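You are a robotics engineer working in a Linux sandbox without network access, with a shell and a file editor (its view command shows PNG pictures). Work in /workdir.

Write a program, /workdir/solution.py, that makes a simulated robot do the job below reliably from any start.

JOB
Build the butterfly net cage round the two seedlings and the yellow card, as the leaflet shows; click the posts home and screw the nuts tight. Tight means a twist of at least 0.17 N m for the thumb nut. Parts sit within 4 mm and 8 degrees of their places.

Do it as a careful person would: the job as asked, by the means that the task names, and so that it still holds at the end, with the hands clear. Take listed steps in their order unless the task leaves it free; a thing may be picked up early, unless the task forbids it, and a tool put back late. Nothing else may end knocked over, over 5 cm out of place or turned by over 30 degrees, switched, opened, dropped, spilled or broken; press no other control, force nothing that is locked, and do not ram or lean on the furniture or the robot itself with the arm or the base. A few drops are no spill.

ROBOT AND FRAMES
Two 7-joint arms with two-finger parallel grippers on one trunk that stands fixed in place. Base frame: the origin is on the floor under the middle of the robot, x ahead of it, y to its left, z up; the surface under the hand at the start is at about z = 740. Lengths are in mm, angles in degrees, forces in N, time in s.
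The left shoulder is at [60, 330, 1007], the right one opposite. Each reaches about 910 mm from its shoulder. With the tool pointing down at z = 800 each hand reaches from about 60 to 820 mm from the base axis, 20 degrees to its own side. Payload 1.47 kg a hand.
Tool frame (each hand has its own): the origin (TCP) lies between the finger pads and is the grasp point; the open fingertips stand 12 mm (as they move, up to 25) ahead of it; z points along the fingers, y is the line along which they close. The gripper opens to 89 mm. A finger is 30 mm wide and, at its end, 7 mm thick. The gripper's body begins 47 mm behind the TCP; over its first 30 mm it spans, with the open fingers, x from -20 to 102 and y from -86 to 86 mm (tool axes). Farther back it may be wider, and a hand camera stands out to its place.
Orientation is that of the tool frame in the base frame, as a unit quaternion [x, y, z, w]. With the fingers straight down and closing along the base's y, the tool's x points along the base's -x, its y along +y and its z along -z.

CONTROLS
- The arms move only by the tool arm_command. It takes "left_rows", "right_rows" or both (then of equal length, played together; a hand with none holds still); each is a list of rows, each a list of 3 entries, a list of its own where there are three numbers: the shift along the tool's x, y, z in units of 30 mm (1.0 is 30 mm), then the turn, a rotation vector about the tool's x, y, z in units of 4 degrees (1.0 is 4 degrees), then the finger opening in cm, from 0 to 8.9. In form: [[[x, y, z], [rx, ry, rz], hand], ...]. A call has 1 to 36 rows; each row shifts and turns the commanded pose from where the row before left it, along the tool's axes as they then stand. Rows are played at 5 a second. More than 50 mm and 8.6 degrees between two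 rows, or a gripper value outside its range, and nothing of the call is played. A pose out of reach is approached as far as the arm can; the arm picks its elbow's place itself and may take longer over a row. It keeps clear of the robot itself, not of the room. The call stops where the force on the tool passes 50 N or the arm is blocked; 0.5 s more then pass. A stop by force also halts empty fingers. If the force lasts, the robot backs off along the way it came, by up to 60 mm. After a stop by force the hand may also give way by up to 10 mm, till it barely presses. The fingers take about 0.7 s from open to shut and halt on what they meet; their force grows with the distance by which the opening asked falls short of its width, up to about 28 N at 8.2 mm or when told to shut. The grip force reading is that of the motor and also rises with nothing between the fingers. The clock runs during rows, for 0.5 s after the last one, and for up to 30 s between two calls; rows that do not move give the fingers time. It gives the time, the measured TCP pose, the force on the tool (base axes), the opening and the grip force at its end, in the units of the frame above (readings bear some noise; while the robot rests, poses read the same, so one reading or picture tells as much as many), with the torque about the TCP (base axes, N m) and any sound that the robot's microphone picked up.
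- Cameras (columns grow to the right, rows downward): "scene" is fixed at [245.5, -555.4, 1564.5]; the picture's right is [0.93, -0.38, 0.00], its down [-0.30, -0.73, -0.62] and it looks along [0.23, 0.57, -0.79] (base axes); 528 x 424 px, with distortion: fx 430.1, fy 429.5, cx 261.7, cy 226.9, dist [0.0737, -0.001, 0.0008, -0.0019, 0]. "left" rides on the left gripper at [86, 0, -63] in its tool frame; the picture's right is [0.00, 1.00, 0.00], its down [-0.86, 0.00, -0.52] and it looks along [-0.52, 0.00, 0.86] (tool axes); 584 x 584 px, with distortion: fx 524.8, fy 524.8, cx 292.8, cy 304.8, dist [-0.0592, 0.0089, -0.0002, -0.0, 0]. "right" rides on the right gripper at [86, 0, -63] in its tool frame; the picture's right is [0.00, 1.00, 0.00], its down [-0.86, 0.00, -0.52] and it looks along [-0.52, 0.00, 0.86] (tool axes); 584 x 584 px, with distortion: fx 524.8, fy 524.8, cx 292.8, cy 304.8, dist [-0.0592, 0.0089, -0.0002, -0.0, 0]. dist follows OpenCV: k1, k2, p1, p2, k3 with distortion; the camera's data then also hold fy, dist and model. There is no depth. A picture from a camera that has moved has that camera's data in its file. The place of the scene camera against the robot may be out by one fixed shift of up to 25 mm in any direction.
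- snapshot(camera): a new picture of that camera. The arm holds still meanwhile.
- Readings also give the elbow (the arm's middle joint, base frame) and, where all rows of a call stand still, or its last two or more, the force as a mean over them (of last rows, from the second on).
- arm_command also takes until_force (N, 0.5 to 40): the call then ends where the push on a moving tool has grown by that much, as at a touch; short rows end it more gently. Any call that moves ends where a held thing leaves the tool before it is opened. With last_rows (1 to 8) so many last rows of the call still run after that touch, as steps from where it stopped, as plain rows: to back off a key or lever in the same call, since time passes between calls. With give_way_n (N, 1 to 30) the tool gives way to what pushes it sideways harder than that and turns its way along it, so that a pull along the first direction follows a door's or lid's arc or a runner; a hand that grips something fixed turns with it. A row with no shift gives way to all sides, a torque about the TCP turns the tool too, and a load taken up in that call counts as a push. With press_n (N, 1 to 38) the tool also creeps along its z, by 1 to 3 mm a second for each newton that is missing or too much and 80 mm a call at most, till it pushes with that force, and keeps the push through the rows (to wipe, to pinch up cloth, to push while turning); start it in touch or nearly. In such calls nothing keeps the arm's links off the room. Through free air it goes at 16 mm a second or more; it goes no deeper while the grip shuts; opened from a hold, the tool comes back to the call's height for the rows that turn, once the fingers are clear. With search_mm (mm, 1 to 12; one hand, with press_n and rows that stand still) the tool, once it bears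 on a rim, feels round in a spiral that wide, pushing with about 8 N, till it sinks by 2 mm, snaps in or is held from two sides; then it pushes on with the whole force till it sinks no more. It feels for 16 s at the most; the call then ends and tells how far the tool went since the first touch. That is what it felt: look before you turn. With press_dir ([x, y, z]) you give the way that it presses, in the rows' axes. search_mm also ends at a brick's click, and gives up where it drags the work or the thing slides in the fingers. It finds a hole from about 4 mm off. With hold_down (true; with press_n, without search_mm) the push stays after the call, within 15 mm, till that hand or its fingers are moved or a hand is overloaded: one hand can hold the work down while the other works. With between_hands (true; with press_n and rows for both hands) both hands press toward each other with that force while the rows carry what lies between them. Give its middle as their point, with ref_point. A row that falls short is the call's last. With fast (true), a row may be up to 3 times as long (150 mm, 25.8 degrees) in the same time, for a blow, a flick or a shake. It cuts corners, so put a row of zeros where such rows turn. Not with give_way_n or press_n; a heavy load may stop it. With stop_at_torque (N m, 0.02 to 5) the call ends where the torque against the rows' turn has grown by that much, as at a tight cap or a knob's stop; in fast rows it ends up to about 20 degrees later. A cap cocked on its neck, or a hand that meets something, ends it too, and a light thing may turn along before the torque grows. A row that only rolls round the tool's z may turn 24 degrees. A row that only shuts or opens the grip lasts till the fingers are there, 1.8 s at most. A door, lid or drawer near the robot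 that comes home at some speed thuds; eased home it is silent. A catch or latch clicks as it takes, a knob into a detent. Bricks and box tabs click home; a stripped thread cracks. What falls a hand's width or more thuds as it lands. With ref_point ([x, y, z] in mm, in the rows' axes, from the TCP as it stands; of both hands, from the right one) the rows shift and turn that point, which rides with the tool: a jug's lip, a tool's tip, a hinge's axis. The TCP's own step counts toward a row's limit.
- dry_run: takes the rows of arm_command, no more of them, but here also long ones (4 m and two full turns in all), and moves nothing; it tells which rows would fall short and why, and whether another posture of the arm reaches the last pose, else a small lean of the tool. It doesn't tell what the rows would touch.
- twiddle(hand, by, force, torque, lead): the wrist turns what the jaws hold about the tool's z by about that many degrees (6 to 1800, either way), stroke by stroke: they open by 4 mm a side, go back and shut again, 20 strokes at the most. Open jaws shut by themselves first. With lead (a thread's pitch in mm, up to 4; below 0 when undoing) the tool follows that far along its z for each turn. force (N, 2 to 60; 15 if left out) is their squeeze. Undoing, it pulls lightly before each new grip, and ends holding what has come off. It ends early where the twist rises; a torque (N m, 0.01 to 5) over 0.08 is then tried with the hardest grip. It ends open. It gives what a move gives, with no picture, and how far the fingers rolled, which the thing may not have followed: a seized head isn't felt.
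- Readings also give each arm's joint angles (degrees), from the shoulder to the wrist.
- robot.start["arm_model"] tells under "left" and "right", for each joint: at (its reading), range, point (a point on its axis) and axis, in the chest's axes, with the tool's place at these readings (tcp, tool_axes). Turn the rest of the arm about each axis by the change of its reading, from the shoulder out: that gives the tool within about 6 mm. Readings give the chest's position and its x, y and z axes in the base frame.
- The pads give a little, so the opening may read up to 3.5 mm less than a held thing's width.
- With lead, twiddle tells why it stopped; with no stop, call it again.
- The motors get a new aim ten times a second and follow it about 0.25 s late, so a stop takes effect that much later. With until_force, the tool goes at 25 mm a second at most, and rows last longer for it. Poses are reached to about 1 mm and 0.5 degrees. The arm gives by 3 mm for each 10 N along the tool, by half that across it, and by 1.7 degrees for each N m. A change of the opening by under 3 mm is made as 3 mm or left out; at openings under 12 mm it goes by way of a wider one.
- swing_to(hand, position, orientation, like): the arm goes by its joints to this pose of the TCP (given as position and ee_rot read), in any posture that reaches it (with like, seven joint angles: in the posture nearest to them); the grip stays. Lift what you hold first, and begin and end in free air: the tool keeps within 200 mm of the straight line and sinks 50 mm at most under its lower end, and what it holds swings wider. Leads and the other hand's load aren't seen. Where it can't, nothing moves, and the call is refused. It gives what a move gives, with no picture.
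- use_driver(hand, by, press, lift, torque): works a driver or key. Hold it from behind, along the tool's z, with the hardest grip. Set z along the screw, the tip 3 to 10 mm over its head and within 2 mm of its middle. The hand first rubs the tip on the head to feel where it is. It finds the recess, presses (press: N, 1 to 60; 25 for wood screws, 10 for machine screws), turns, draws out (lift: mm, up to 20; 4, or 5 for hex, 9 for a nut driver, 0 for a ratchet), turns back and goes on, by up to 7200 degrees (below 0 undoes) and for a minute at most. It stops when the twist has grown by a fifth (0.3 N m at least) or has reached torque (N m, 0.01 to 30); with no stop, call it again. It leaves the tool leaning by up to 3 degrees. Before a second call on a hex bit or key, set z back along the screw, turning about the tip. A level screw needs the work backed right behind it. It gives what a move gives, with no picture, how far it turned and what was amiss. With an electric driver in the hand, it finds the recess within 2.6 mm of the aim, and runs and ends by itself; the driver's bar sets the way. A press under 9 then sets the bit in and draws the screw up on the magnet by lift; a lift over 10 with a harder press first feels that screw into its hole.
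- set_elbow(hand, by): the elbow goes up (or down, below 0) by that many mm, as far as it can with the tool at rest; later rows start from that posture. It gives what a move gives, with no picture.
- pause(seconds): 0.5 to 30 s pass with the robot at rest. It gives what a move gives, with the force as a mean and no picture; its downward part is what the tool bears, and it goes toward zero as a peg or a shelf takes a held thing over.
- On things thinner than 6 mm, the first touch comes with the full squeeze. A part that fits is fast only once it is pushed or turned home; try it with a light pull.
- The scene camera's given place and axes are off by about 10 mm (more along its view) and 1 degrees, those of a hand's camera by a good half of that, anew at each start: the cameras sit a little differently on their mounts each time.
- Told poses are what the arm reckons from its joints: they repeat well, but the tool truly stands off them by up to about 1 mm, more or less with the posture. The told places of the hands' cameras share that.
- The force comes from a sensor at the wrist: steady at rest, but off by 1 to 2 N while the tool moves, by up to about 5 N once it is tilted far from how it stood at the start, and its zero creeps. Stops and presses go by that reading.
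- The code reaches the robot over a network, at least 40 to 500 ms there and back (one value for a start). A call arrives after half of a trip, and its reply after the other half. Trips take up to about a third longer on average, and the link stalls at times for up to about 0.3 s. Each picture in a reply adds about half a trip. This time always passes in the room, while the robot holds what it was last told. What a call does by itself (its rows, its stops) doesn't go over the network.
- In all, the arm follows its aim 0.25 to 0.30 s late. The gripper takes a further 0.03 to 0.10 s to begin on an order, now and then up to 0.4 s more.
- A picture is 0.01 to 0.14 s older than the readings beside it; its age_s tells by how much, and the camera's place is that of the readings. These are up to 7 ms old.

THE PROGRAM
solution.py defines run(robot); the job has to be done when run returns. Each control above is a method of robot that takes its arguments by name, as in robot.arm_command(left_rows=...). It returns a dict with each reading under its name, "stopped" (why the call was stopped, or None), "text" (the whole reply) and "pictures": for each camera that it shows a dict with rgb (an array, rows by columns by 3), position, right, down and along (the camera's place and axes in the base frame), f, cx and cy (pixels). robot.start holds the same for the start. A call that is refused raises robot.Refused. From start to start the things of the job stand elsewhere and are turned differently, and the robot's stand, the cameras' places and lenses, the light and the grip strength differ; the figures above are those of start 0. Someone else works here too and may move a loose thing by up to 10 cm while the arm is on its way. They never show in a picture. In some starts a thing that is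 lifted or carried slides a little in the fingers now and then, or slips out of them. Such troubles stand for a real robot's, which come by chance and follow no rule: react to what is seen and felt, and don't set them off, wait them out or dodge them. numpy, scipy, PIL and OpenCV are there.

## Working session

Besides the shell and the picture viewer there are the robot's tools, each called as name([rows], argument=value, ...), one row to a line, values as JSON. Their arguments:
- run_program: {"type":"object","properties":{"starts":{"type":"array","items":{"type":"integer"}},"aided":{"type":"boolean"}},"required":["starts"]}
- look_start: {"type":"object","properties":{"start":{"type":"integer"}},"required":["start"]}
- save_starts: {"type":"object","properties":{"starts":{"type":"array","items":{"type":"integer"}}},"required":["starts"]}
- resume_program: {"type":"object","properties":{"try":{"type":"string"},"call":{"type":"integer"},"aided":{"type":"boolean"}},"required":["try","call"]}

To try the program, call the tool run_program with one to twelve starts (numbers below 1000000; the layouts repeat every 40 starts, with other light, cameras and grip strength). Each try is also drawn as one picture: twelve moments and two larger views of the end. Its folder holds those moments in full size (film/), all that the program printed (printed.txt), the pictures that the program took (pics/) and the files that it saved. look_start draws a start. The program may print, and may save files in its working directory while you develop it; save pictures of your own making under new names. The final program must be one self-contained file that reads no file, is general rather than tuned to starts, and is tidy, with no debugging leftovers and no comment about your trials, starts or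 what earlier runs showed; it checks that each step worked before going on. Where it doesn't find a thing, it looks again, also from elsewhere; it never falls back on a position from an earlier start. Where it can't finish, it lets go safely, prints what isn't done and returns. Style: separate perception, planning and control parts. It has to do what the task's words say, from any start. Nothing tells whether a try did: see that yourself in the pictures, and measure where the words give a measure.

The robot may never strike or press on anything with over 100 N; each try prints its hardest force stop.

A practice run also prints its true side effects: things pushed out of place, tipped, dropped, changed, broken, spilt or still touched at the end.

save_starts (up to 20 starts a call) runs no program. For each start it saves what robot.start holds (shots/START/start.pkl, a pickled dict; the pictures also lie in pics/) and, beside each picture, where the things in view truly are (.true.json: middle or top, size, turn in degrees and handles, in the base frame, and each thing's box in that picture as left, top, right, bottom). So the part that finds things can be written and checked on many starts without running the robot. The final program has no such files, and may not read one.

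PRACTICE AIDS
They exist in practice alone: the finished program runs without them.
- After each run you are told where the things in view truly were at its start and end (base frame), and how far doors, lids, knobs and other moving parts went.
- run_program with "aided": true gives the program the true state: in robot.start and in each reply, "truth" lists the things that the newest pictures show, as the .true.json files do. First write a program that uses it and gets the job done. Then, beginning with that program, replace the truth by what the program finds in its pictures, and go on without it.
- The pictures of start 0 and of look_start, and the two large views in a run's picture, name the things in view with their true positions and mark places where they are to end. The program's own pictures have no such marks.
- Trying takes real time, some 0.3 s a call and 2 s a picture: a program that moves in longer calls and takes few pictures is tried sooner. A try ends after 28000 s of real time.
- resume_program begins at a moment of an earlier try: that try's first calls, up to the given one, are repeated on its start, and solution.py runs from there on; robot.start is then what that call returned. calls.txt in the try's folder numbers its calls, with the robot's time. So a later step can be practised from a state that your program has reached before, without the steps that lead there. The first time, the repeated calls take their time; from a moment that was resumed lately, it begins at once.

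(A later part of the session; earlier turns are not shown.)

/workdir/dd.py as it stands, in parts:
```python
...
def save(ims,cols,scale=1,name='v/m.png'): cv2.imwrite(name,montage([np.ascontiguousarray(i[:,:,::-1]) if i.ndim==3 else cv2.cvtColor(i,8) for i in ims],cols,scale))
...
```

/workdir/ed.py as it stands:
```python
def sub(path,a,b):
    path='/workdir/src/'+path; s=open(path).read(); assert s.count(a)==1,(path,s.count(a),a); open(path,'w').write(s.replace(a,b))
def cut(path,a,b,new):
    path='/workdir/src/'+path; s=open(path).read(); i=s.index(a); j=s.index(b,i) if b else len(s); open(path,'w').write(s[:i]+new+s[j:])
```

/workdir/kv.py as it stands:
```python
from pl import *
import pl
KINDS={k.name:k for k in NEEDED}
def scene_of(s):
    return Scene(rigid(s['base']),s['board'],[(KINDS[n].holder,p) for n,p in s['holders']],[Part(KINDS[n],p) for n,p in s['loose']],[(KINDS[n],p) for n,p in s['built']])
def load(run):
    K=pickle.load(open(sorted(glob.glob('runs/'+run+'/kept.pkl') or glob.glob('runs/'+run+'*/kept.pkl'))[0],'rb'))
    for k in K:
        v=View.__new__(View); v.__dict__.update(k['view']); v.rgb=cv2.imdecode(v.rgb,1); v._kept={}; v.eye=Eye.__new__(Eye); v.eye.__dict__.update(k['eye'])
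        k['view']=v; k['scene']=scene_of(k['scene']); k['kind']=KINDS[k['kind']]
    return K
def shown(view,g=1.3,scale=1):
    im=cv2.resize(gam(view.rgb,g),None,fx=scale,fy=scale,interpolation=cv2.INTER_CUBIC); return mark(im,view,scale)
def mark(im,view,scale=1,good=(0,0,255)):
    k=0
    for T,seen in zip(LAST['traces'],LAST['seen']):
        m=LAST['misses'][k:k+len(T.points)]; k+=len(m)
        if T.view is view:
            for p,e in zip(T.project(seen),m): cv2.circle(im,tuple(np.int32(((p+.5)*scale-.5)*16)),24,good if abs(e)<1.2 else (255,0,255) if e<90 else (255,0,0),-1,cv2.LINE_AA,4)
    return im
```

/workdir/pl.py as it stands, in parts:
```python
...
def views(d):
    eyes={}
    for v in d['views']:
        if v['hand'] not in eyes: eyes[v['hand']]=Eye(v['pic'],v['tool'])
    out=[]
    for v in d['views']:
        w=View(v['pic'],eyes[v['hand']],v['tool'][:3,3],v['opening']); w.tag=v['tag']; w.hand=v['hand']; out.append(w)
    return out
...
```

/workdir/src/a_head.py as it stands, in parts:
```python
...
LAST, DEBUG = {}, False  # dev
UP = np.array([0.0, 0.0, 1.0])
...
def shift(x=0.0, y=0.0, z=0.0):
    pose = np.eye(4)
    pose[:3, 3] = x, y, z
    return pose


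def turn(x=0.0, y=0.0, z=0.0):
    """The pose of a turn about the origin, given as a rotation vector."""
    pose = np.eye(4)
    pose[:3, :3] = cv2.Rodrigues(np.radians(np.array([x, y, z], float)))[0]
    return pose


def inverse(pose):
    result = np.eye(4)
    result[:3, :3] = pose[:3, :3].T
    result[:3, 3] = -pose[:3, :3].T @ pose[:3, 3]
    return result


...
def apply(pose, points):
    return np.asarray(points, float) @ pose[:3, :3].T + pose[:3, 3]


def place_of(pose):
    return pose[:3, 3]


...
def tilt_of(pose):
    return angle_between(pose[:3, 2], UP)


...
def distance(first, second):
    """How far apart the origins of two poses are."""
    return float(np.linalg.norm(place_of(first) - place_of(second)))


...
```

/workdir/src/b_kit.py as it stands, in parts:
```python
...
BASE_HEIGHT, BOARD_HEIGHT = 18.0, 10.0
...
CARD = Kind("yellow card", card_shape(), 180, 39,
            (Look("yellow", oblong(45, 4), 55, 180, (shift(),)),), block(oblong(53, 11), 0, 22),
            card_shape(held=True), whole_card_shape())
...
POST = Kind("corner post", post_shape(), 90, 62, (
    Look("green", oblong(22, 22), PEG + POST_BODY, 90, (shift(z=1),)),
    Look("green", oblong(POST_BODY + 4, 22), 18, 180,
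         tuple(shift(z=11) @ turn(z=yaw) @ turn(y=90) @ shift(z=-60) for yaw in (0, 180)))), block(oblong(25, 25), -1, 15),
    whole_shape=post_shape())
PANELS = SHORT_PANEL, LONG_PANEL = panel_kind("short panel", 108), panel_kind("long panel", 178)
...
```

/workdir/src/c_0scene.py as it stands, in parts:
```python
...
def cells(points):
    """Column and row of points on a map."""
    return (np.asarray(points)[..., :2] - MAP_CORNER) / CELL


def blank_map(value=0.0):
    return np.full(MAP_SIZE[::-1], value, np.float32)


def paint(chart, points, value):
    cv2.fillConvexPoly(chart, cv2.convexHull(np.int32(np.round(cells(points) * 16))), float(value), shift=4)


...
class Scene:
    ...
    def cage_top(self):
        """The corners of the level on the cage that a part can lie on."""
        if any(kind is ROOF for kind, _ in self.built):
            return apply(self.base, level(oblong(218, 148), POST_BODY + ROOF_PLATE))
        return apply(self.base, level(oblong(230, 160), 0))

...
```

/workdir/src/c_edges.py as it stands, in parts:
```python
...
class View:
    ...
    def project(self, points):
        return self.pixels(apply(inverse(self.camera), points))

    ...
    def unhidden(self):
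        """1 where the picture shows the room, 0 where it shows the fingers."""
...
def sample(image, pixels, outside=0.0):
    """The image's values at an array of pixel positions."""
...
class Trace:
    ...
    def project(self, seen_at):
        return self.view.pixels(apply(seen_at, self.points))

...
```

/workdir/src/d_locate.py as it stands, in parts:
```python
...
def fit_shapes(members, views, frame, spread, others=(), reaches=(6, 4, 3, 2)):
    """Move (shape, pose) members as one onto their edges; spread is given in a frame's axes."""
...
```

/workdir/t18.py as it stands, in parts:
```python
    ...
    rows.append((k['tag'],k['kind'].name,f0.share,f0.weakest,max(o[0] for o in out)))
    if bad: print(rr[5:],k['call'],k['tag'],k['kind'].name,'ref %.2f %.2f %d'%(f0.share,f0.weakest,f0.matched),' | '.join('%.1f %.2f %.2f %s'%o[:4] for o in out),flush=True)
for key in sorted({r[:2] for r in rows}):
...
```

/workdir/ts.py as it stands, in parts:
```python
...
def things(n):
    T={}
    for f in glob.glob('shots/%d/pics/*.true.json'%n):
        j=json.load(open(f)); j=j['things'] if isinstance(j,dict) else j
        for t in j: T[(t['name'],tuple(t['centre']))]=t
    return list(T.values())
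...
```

View /workdir/v/m.png

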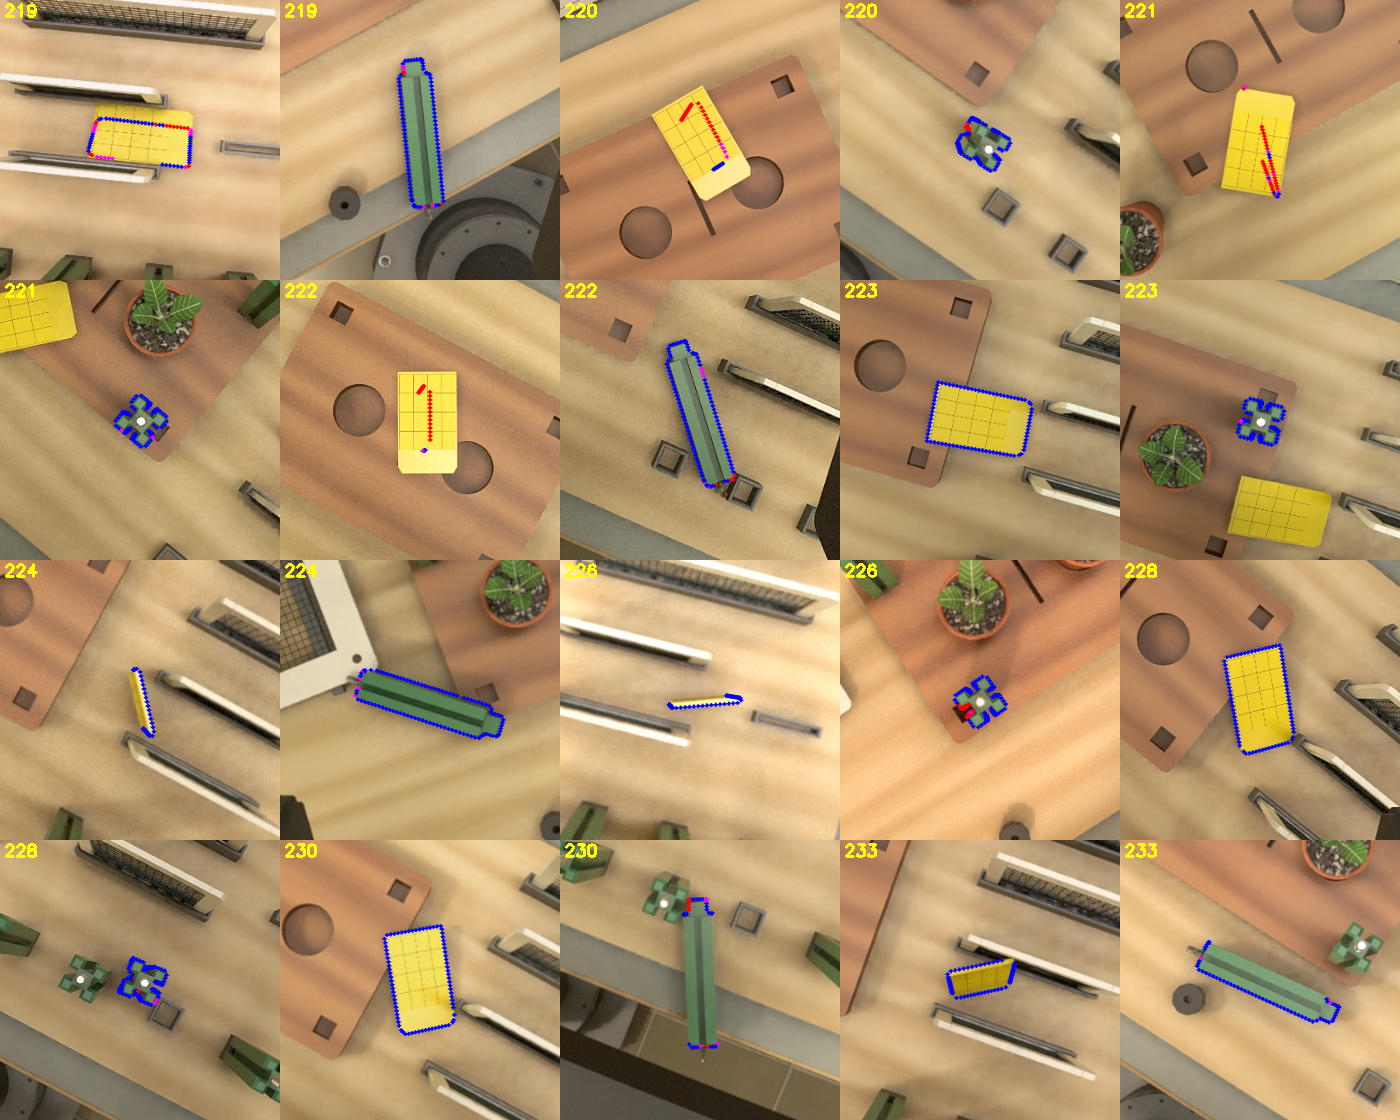

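```bash
cd /workdir && cat > src/d_mgfallen.py <<'E'


VOXEL, SEARCH_BOX = 3.0, np.array([240.0, 240.0, 90.0])         # half the size of the space that is searched


def standing_out(view, kind, scene):
    """Where a view shows narrow patches of a kind's colour. Known things and the table count less."""
    def painted(weight, points, value):
        return cv2.fillConvexPoly(weight, cv2.convexHull(np.int32(view.project(points))), value)

    tint = kind.shape.solids[0].tint
    marked = view.marked("pale" if tint == "white" else tint) * view.unhidden()
    weight = painted(np.full_like(marked, 0.5), np.vstack(np.linspace(scene.board, scene.board[[1, 2, 3, 0]], 30)), 1)
    for shape, pose in scene.things():
        for solid in shape.solids:
            if (solid.tint or "green") == tint:
                painted(weight, apply(pose, solid.corners), 0.3)
    width = 27 if kind in PANELS else 91
    return cv2.morphologyEx(marked, cv2.MORPH_TOPHAT, np.ones((width, width))) * cv2.erode(weight, np.ones((5, 5)))


class Cloud:
    """Where in the space near a point a kind's colour stands out in several views."""

    def __init__(self, kind, views, scene, near):
        self.corner = np.array([*near[:2] - SEARCH_BOX[:2], scene.board_height - BOARD_HEIGHT - VOXEL])
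        self.size = np.int32(2 * SEARCH_BOX / VOXEL)
        points = np.moveaxis(np.indices(self.size, np.float32), 0, -1) * VOXEL + self.corner
        ground = blank_map()
        for top in (scene.board, scene.cage_top()):
            paint(ground, top, top[0, 2] - 1)
        self.values = np.mean([sample(standing_out(view, kind, scene), view.project(points)) for view in views], 0) ** 2
        self.values *= points[..., 2] > sample(ground, cells(points))
        self.peaks = points[self.values >= np.sort(self.values, None)[-3000]]
        edges = kind.whole_shape.edges[kind.whole_shape.tints == kind.whole_shape.solids[0].tint]
        points, outward = np.moveaxis(edges[::len(edges) // 60 + 1, [0, 2]] - [kind.middle * UP, 0 * UP], 1, 0)
        self.coloured, self.bare = points - 2 * outward, points + 5 * outward

    def mean_at(self, values, points, places, turns):
        """The mean of some values at points of the part, for many places and turns of its middle."""
        moved = np.float32(points / VOXEL) @ np.float32(turns.inv().as_matrix())
        index = np.int32(moved + np.float32((places - self.corner) / VOXEL + 0.5)[:, None])
        return values[tuple(np.moveaxis(np.clip(index, 0, self.size - 1), -1, 0))].mean(1)

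    def likely_poses(self, count):
        """Poses of the part's middle that suit the cloud: the best of many tries, improved step by step."""
        def scores():
            return (self.mean_at(values, self.coloured, places, turns)
                    - 0.6 * (grow == 1) * self.mean_at(values, self.bare, places, turns))

        chance = np.random.default_rng(0)
        turns = Rotation.from_quat(chance.normal(size=(150000, 4)))
        places = chance.choice(self.peaks, len(turns)) - turns.apply(chance.choice(self.coloured, len(turns)))
        for grow, kept, steps in ((3, 1500, (10, 8, 8, 6, 6)), (1, 600, (8, 6, 4, 4, 3)), (1, 100, (3, 2, 2, 1, 1))):
            values = np.pad(ndimage.gaussian_filter(ndimage.maximum_filter(self.values, grow), 0.7)[1:-1, 1:-1, 1:-1], 1)
            best = np.argsort(-scores())[:kept]
            for step in steps:
                parents = np.repeat(best, 30)
                changes = chance.normal(0, step, (len(parents), 6)) * chance.random((len(parents), 1))
                places = places[parents] + changes[:, :3]
                turns = Rotation.from_rotvec(np.radians(changes[:, 3:])) * turns[parents]
                best = scores().reshape(kept, -1).argmax(1) + 30 * np.arange(kept)
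            places, turns = places[best], turns[best]
        poses = []
        for index in np.argsort(-scores()):
            pose = shift(*places[index]) @ turn(*np.degrees(turns[index].as_rotvec()))
            if all(distance(pose, other) > 5 for other in poses):
                poses.append(pose)
        return poses[:count]


def fit_fallen(kind, views, scene, guess, without=None):
    """Fit a part in any attitude near a guess; returns its pose and the fit."""
    middle = shift(*apply(guess, kind.middle * UP))
    fit = fit_shapes([(kind.whole_shape, guess)], views, middle, [6, 6, 6, 8, 8, 8], scene.things(without), (8, 5, 3, 2, 2))
    return fit.move @ guess, fit


def find_fallen(kind, views, scene, near):
    """A part that has come to lie anyhow near a point, or None."""
    look_alikes = {CARD: [turn(y=180)], SHORT_PANEL: [turn(y=90)],
                   POST: [turn(y=flip) @ turn(z=roll) for flip in (0, 180) for roll in (0, 30, 60)][1:]}
    results = []
    for pose, other in itertools.product(Cloud(kind, views, scene, near).likely_poses(3), [shift(), *look_alikes.get(kind, [])]):
        results.append(fit_fallen(kind, views, scene, pose @ other @ shift(z=-kind.middle)))
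        if DEBUG: print("   ", place_of(pose), apply(results[-1][0], kind.middle * UP), round(tilt_of(results[-1][0])), "%.2f %.2f %d" % (results[-1][1].share, results[-1][1].weakest, results[-1][1].matched))  # dev
    return max(results, key=lambda result: result[1].score)
E
OMP_NUM_THREADS=1 python3 t47.py 047; OMP_NUM_THREADS=1 python3 t47.py 048
```

```text
200 long panel   err [-0.06  0.21  0.95] tilt 89/89 share 0.90 0.76/623  2.4s
202 long panel   err [ 1.92  0.28 -0.28] tilt 91/91 share 0.77 0.62/332  2.4s
204 long panel   err [ 1.56 -0.53  0.5 ] tilt 90/90 share 0.91 0.88/571  2.5s
206 short panel  err [-0.19  0.57  0.12] tilt 93/93 share 0.85 0.73/415  2.2s
207 short panel  err [ 0.22  0.03 -0.03] tilt 180/0 share 0.91 0.83/214  2.5s
208 short panel  err [0.62 0.23 0.85] tilt 19/20 share 0.83 0.74/247  2.4s
209 short panel  err [-1.01 -0.82  0.13] tilt 115/63 share 0.77 0.68/312  2.3s
211 short panel  err [ 0.32  0.39 -0.93] tilt 180/0 share 0.76 0.69/228  2.5s
212 short panel  err [-0.58  0.51 -0.22] tilt 90/90 share 0.88 0.86/323  2.2s
214 long panel   err [ 0.04 -0.94 -0.09] tilt 146/34 share 0.77 0.75/501  2.4s
215 long panel   err [-23.39  96.16  98.56] tilt 83/93 share 0.36 0.28/98  2.3s
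218 short panel  err [0.46 0.54 0.77] tilt 0/0 share 0.84 0.71/221  2.5s
219 yellow card  err [-4.03  0.28 22.55] tilt 89/90 share 0.44 0.39/92  2.4s
219 corner post  err [ 0.05 -0.04  0.07] tilt 91/90 share 0.91 0.88/319  4.0s
220 yellow card  err [0.9  0.63 0.08] tilt 91/90 share 0.97 0.91/298  2.4s
220 corner post  err [ 0.31  0.29 -1.48] tilt 0/0 share 0.90 0.66/182  3.8s
221 yellow card  err [-0.21  0.65  0.09] tilt 91/90 share 0.92 0.79/280  2.3s
221 corner post  err [ 0.11 -0.17 -0.39] tilt 0/0 share 0.86 0.71/194  4.0s
222 yellow card  err [ 0.09  0.32 -0.24] tilt 90/90 share 0.92 0.78/287  2.4s
222 corner post  err [-0.5  -0.58 -0.69] tilt 90/90 share 0.92 0.90/310  3.7s
223 yellow card  err [-1.48  0.56 -1.72] tilt 71/73 share 0.98 0.96/289  2.3s
223 corner post  err [-1.14  0.7  -1.  ] tilt 0/0 share 0.90 0.87/161  3.9s
224 yellow card  err [ 0.37 -0.46 -0.91] tilt 0/1 share 0.82 0.76/115  2.2s
224 corner post  err [ 0.79  1.62 -2.52] tilt 99/98 share 0.93 0.86/283  3.6s
226 yellow card  err [ 0.1   0.97 -0.18] tilt 1/0 share 0.92 0.86/149  2.4s
226 corner post  err [-0.21  0.29 -1.35] tilt 0/0 share 0.86 0.76/169  3.7s
228 yellow card  err [ 0.35 -0.11  0.56] tilt 76/77 share 0.98 0.96/292  2.2s
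228 corner post  err [-0.14  0.54 -0.59] tilt 0/0 share 0.80 0.70/156  3.5s
230 yellow card  err [-1.01 -0.7   0.41] tilt 80/81 share 0.99 0.96/288  2.5s
230 corner post  err [-0.46 -0.71 -0.1 ] tilt 90/90 share 0.70 0.46/158  3.4s
233 yellow card  err [-0.48  0.05 -0.13] tilt 14/14 share 0.97 0.93/121  2.3s
233 corner post  err [ 0.07  0.51 -0.63] tilt 90/90 share 0.91 0.88/270  3.5s
```

View /workdir/v/m.png

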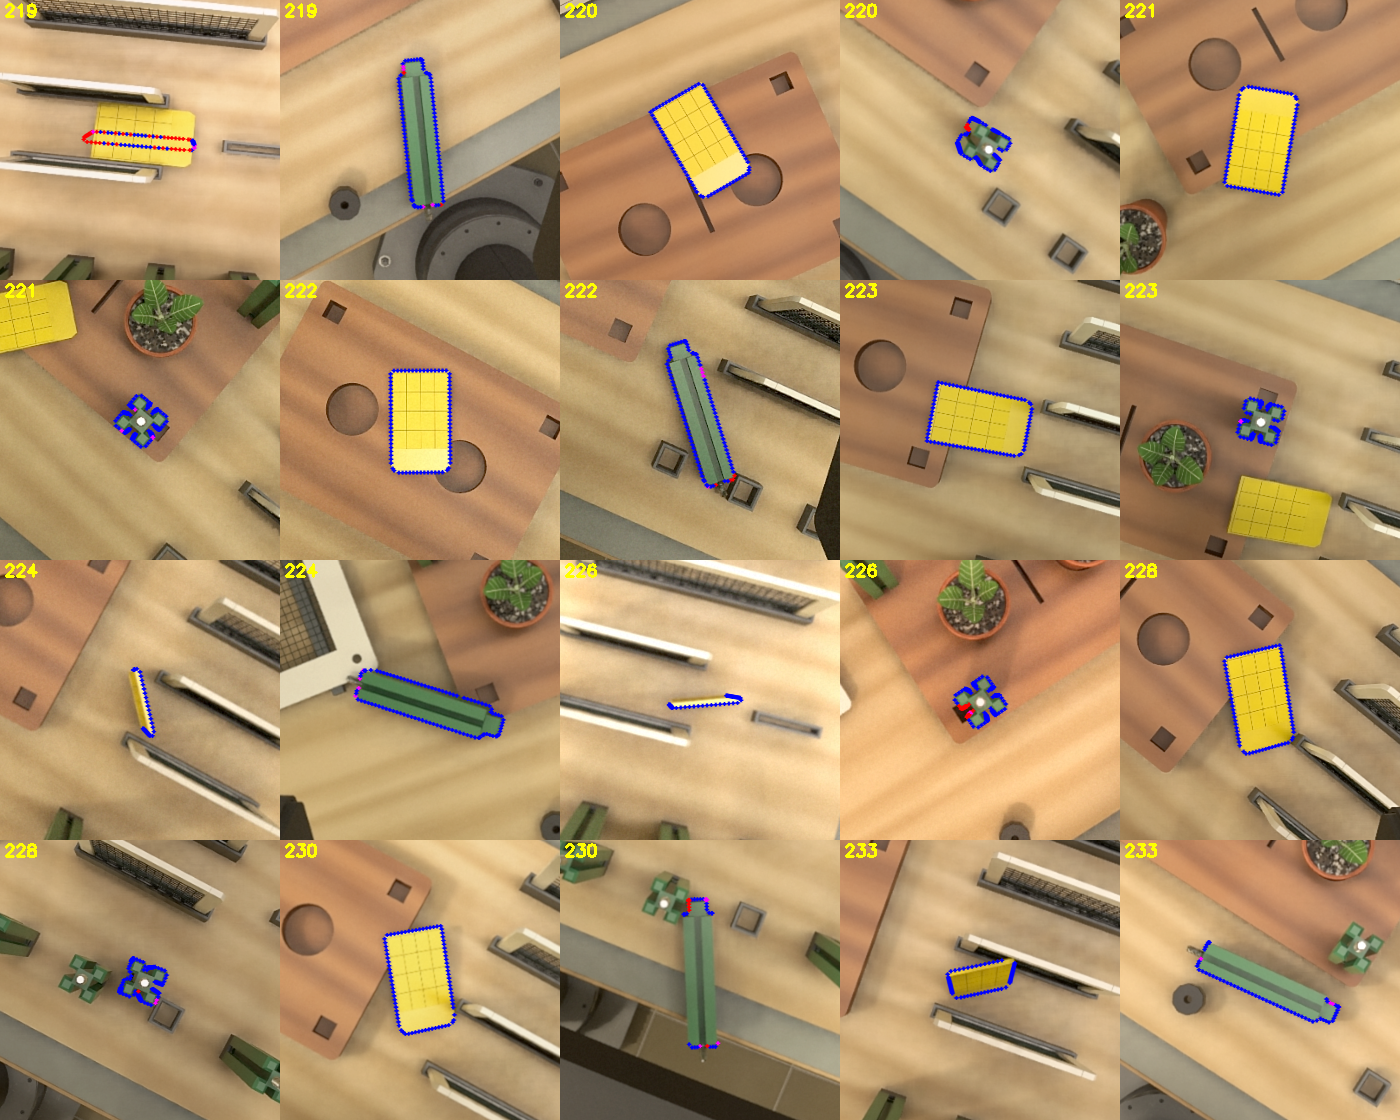

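```bash
cd /workdir && cat > t49.py <<'E'
from kv import *
import kv,pl
K=[k for k in load(sys.argv[1]) if k['tag']=='drop'][int(sys.argv[2]):][:4]; k=K[0]; V=[q['view'] for q in K]
C=Cloud(k['kind'],V,k['scene'],place_of(k['held']))
for p in C.likely_poses(12):
    pose,f=fit_fallen(k['kind'],V,k['scene'],p@shift(z=-k['kind'].middle)); print(place_of(p),p[2,:3],apply(pose,[0,0,k['kind'].middle]),pose[2,:3],round(f.share,2),round(f.weakest,2))
save([v.rgb[::2,::2] for v in V]+[np.uint8(255*standing_out(v,k['kind'],k['scene']))[::2,::2] for v in V],4)
E
python3 t49.py 048_start219 0
```

```text
[ 634.28 -246.28  774.51] [ 1.    0.01 -0.  ] [ 636.77 -245.72  779.28] [ 0.99 -0.1  -0.02] 0.41 0.38
```

View /workdir/v/m.png

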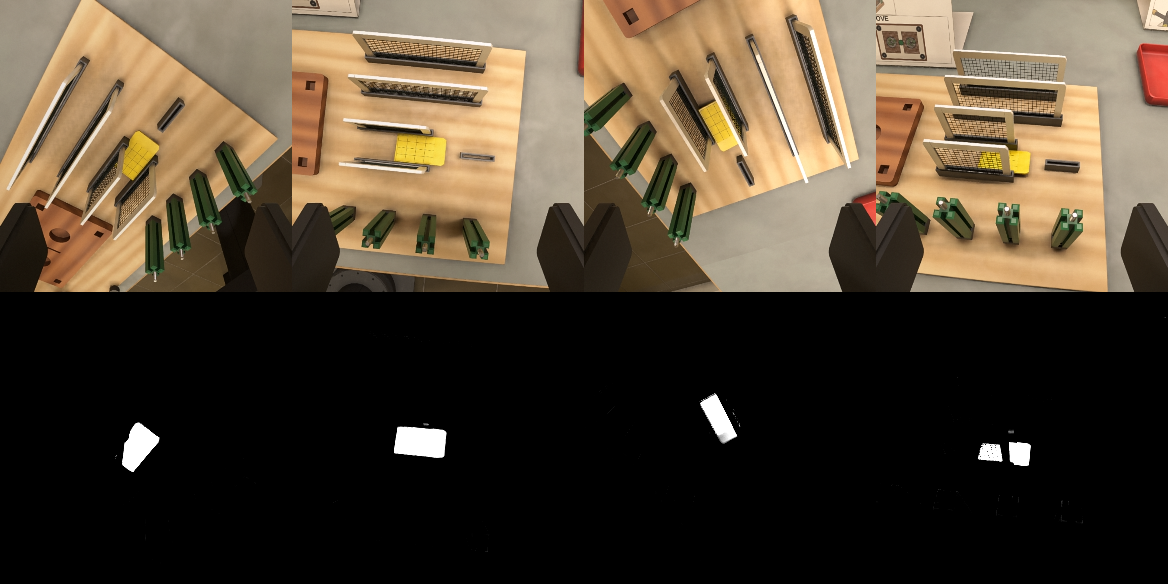

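```bash
cd /workdir && python3 - <<'E'
from ed import *
cut('d_mgfallen.py','def standing_out','class Cloud','''def standing_out(view, kind, scene):
    """Where a view shows narrow patches of a kind's colour, and how much each pixel counts.

    The table and known things of that colour stand out less; where a part could be hidden counts less.
    """
    def painted(image, points, value):
        return cv2.fillConvexPoly(image, cv2.convexHull(np.int32(view.project(points))), value)

    tint, in_sight = kind.shape.solids[0].tint, view.unhidden()
    marked = view.marked("pale" if tint == "white" else tint) * in_sight
    news = painted(np.full_like(marked, 0.5), np.vstack(np.linspace(scene.board, scene.board[[1, 2, 3, 0]], 30)), 1)
    for shape, pose in scene.things()[1:]:
        for solid in shape.solids:
            painted(in_sight, apply(pose, solid.corners), 0)
            if (solid.tint or "green") == tint:
                painted(news, apply(pose, solid.corners), 0.3)
    narrow = cv2.morphologyEx(marked, cv2.MORPH_TOPHAT, np.ones((27, 27) if kind in PANELS else (91, 91)))
    return np.dstack([narrow * cv2.erode(news, np.ones((5, 5))), np.maximum(in_sight, narrow)])


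''')
sub('d_mgfallen.py','''        self.values = np.mean([sample(standing_out(view, kind, scene), view.project(points)) for view in views], 0) ** 2
        self.values *= points[..., 2] > sample(ground, cells(points))
''','''        seen = sum(sample(standing_out(view, kind, scene), view.project(points)) for view in views) / len(views)
        self.values = (seen[..., 0] / (0.3 + 0.7 * seen[..., 1])) ** 2 * (points[..., 2] > sample(ground, cells(points)))
''')
E
for u in 0123 023 02 012; do echo == $u;  OMP_NUM_THREADS=1 python3 t47.py 04[78] $u | awk '{s=$(NF-2); if (s<0.74) print}'; done
```

```text
== 0123
215 long panel   err [ 31.9  113.97  39.83] tilt 12/93 share 0.43 0.36/102  2.3s
219 yellow card  err [-4.05  0.28 22.58] tilt 89/90 share 0.43 0.39/89  2.4s
226 yellow card  err [-13.21   1.71   2.38] tilt 19/0 share 0.45 0.32/61  2.2s
230 corner post  err [-0.47 -0.7  -0.09] tilt 90/90 share 0.70 0.46/158  3.3s
== 023
207 short panel  err [  2.72 -13.61  16.72] tilt 58/0 share 0.33 0.20/42  2.2s
211 short panel  err [ 4.97 -8.65  1.15] tilt 12/0 share 0.56 0.47/86  2.2s
215 long panel   err [ 12.37 130.59  53.76] tilt 85/93 share 0.40 0.32/107  2.0s
219 yellow card  err [-9.98  0.21 22.9 ] tilt 88/90 share 0.49 0.39/69  2.0s
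226 yellow card  err [-16.52   3.03   3.68] tilt 23/0 share 0.53 0.40/52  2.2s
230 corner post  err [-0.19 -0.71 -0.05] tilt 90/90 share 0.67 0.42/136  3.1s
== 02
207 short panel  err [-8.2  -7.14 22.33] tilt 55/0 share 0.33 0.23/39  2.1s
208 short panel  err [-9.86  5.56  2.04] tilt 85/20 share 0.41 0.25/40  2.2s
209 short panel  err [-0.83 -0.88 -1.08] tilt 65/63 share 0.70 0.61/123  2.0s
211 short panel  err [ 3.7  -5.63 -0.86] tilt 172/0 share 0.49 0.33/86  2.1s
215 long panel   err [-7.38 76.61 38.68] tilt 93/93 share 0.42 0.25/75  2.0s
218 short panel  err [16.47 33.38  8.89] tilt 90/0 share 0.43 0.26/46  2.1s
219 yellow card  err [-6.09 21.67 40.98] tilt 168/90 share 0.41 0.30/33  2.1s
224 yellow card  err [-10.7  -17.49  -5.19] tilt 133/1 share 0.49 0.28/37  2.0s
228 corner post  err [ -5.25 -14.48  -4.99] tilt 24/0 share 0.36 0.24/34  2.6s
233 yellow card  err [  2.52 -10.03   1.99] tilt 133/14 share 0.72 0.42/30  2.0s
== 012
209 short panel  err [-1.26 -0.76 -0.78] tilt 115/63 share 0.71 0.60/204  2.1s
215 long panel   err [ 24.11 132.32  59.69] tilt 121/93 share 0.34 0.22/58  2.2s
226 yellow card  err [-15.45   5.8    9.13] tilt 29/0 share 0.48 0.24/46  2.0s
```

```bash
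cd /workdir && python3 - <<'E'
from ed import *
cut('d_mgfallen.py','def standing_out','class Cloud','''def standing_out(view, kind, scene):
    """Where a view shows narrow patches of a kind's colour. Known things and the table count less."""
    def painted(weight, points, value):
        return cv2.fillConvexPoly(weight, cv2.convexHull(np.int32(view.project(points))), value)

    tint = kind.shape.solids[0].tint
    marked = view.marked("pale" if tint == "white" else tint) * view.unhidden()
    weight = painted(np.full_like(marked, 0.5), np.vstack(np.linspace(scene.board, scene.board[[1, 2, 3, 0]], 30)), 1)
    for shape, pose in scene.things():
        for solid in shape.solids:
            if (solid.tint or "green") == tint:
                painted(weight, apply(pose, solid.corners), 0.3)
    narrow = cv2.morphologyEx(marked, cv2.MORPH_TOPHAT, np.ones((27, 27) if kind in PANELS else (91, 91)))
    return narrow * cv2.erode(weight, np.ones((5, 5)))


''')
cut('d_mgfallen.py','        seen = sum(','        self.peaks','''        self.values = np.mean([sample(standing_out(view, kind, scene), view.project(points)) for view in views], 0) ** 2
        self.values *= points[..., 2] > sample(ground, cells(points))
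''')
cut('d_mgfallen.py','        chance = np.random','def fit_fallen','''        def best_unlike(coarseness):
            order = np.argsort(-scores())[:5000]
            marks = np.round(np.hstack([places[order], 25 * abs(turns[order].as_matrix()[:, 2])]) / coarseness)
            return order[np.sort(np.unique(marks, axis=0, return_index=True)[1])]

        chance = np.random.default_rng(0)
        turns = Rotation.from_quat(chance.normal(size=(150000, 4)))
        places = chance.choice(self.peaks, len(turns)) - turns.apply(chance.choice(self.coloured, len(turns)))
        for grow, kept, steps in ((3, 1500, (10, 8, 8, 6, 6)), (1, 600, (8, 6, 4, 4, 3)), (1, 100, (3, 2, 2, 1, 1))):
            values = np.pad(ndimage.gaussian_filter(ndimage.maximum_filter(self.values, grow), 0.7)[1:-1, 1:-1, 1:-1], 1)
            best = best_unlike(5)[:kept]
            for step in steps:
                parents = np.repeat(best, 30)
                changes = chance.normal(0, step, (len(parents), 6)) * chance.random((len(parents), 1))
                places = places[parents] + changes[:, :3]
                turns = Rotation.from_rotvec(np.radians(changes[:, 3:])) * turns[parents]
                best = scores().reshape(-1, 30).argmax(1) + 30 * np.arange(len(best))
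            places, turns = places[best], turns[best]
        return [shift(*places[k]) @ turn(*np.degrees(turns[k].as_rotvec())) for k in best_unlike(10)[:count]]


''')
cut('d_mgfallen.py','    results = []\n    for pose, other',None,'''    def best_fit(guesses):
        return max((fit_fallen(kind, views, scene, guess @ foot) for guess in guesses), key=lambda result: result[1].score)

    foot, middles = shift(z=-kind.middle), Cloud(kind, views, scene, near).likely_poses(8)
    middle = best_fit(middles)[0] @ inverse(foot)
    return best_fit(pose @ other for pose in (middle, middles[0]) for other in [shift(), *look_alikes.get(kind, [])])
''')
E
for u in 0123 012; do echo == $u;  OMP_NUM_THREADS=1 python3 t47.py 04[78] $u | awk '{s=$(NF-2); if (s<0.74) print}'; done; python3 t49.py 048_start219 0
```

```text
== 0123
215 long panel   err [-23.3   94.9   98.85] tilt 83/93 share 0.39 0.32/94  3.1s
230 corner post  err [-0.47 -0.69 -0.09] tilt 90/90 share 0.70 0.46/158  4.1s
== 012
209 short panel  err [-1.26 -0.76 -0.78] tilt 115/63 share 0.71 0.60/204  3.0s
215 long panel   err [-24.41  96.11  98.65] tilt 97/93 share 0.41 0.30/80  2.9s
219 yellow card  err [-6.26  0.72 17.13] tilt 91/90 share 0.44 0.32/59  2.7s
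226 yellow card  err [-12.12  -4.69   4.51] tilt 21/0 share 0.57 0.48/56  2.8s
[ 636.74 -245.56  774.51] [-1.   -0.05 -0.  ] [ 636.89 -245.73  779.38] [-0.99 -0.11  0.02] 0.4 0.37
[ 634.   -245.57  774.73] [ 1.   -0.01  0.  ] [ 636.83 -245.72  779.36] [0.99 0.1  0.02] 0.41 0.38
[ 638.03 -248.52  774.97] [-0.98 -0.22 -0.01] [ 642.07 -245.26  780.22] [-0.94 -0.35 -0.01] 0.41 0.36
[ 631.36 -246.16  775.03] [ 0.98 -0.18 -0.02] [ 630.99 -245.78  779.74] [ 0.99 -0.16  0.03] 0.35 0.2
[ 633.   -246.05  774.74] [0.97 0.23 0.02] [ 631.06 -245.59  779.24] [0.96 0.27 0.  ] 0.34 0.29
[ 638.79 -246.03  776.08] [-0.99 -0.15 -0.04] [ 642.06 -245.22  780.2 ] [-0.94 -0.35 -0.01] 0.42 0.35
[ 643.33 -246.01  760.16] [-0.48  0.88  0.05] [ 641.27 -245.47  757.2 ] [-0.28  0.96  0.01] 0.89 0.85
[ 644.44 -246.26  760.4 ] [ 0.12 -0.99 -0.08] [ 641.31 -245.43  757.29] [ 0.27 -0.96  0.  ] 0.91 0.87
[ 638.98 -247.28  772.93] [-0.79  0.61  0.09] [ 639.04 -245.39  770.18] [-0.56  0.83 -0.03] 0.5 0.43
[ 638.38 -259.51  789.94] [-0.01  0.27 -0.96] [ 636.6  -261.48  790.19] [ 0.02  0.29 -0.96] 0.32 0.27
[ 631.21 -247.39  779.76] [-0.93 -0.31 -0.18] [ 628.2  -245.57  780.8 ] [-0.94 -0.33 -0.02] 0.35 0.21
[ 639.74 -246.82  786.02] [ 0.3   0.36 -0.88] [ 637.73 -248.1   784.75] [ 0.27  0.48 -0.84] 0.22 0.11
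```

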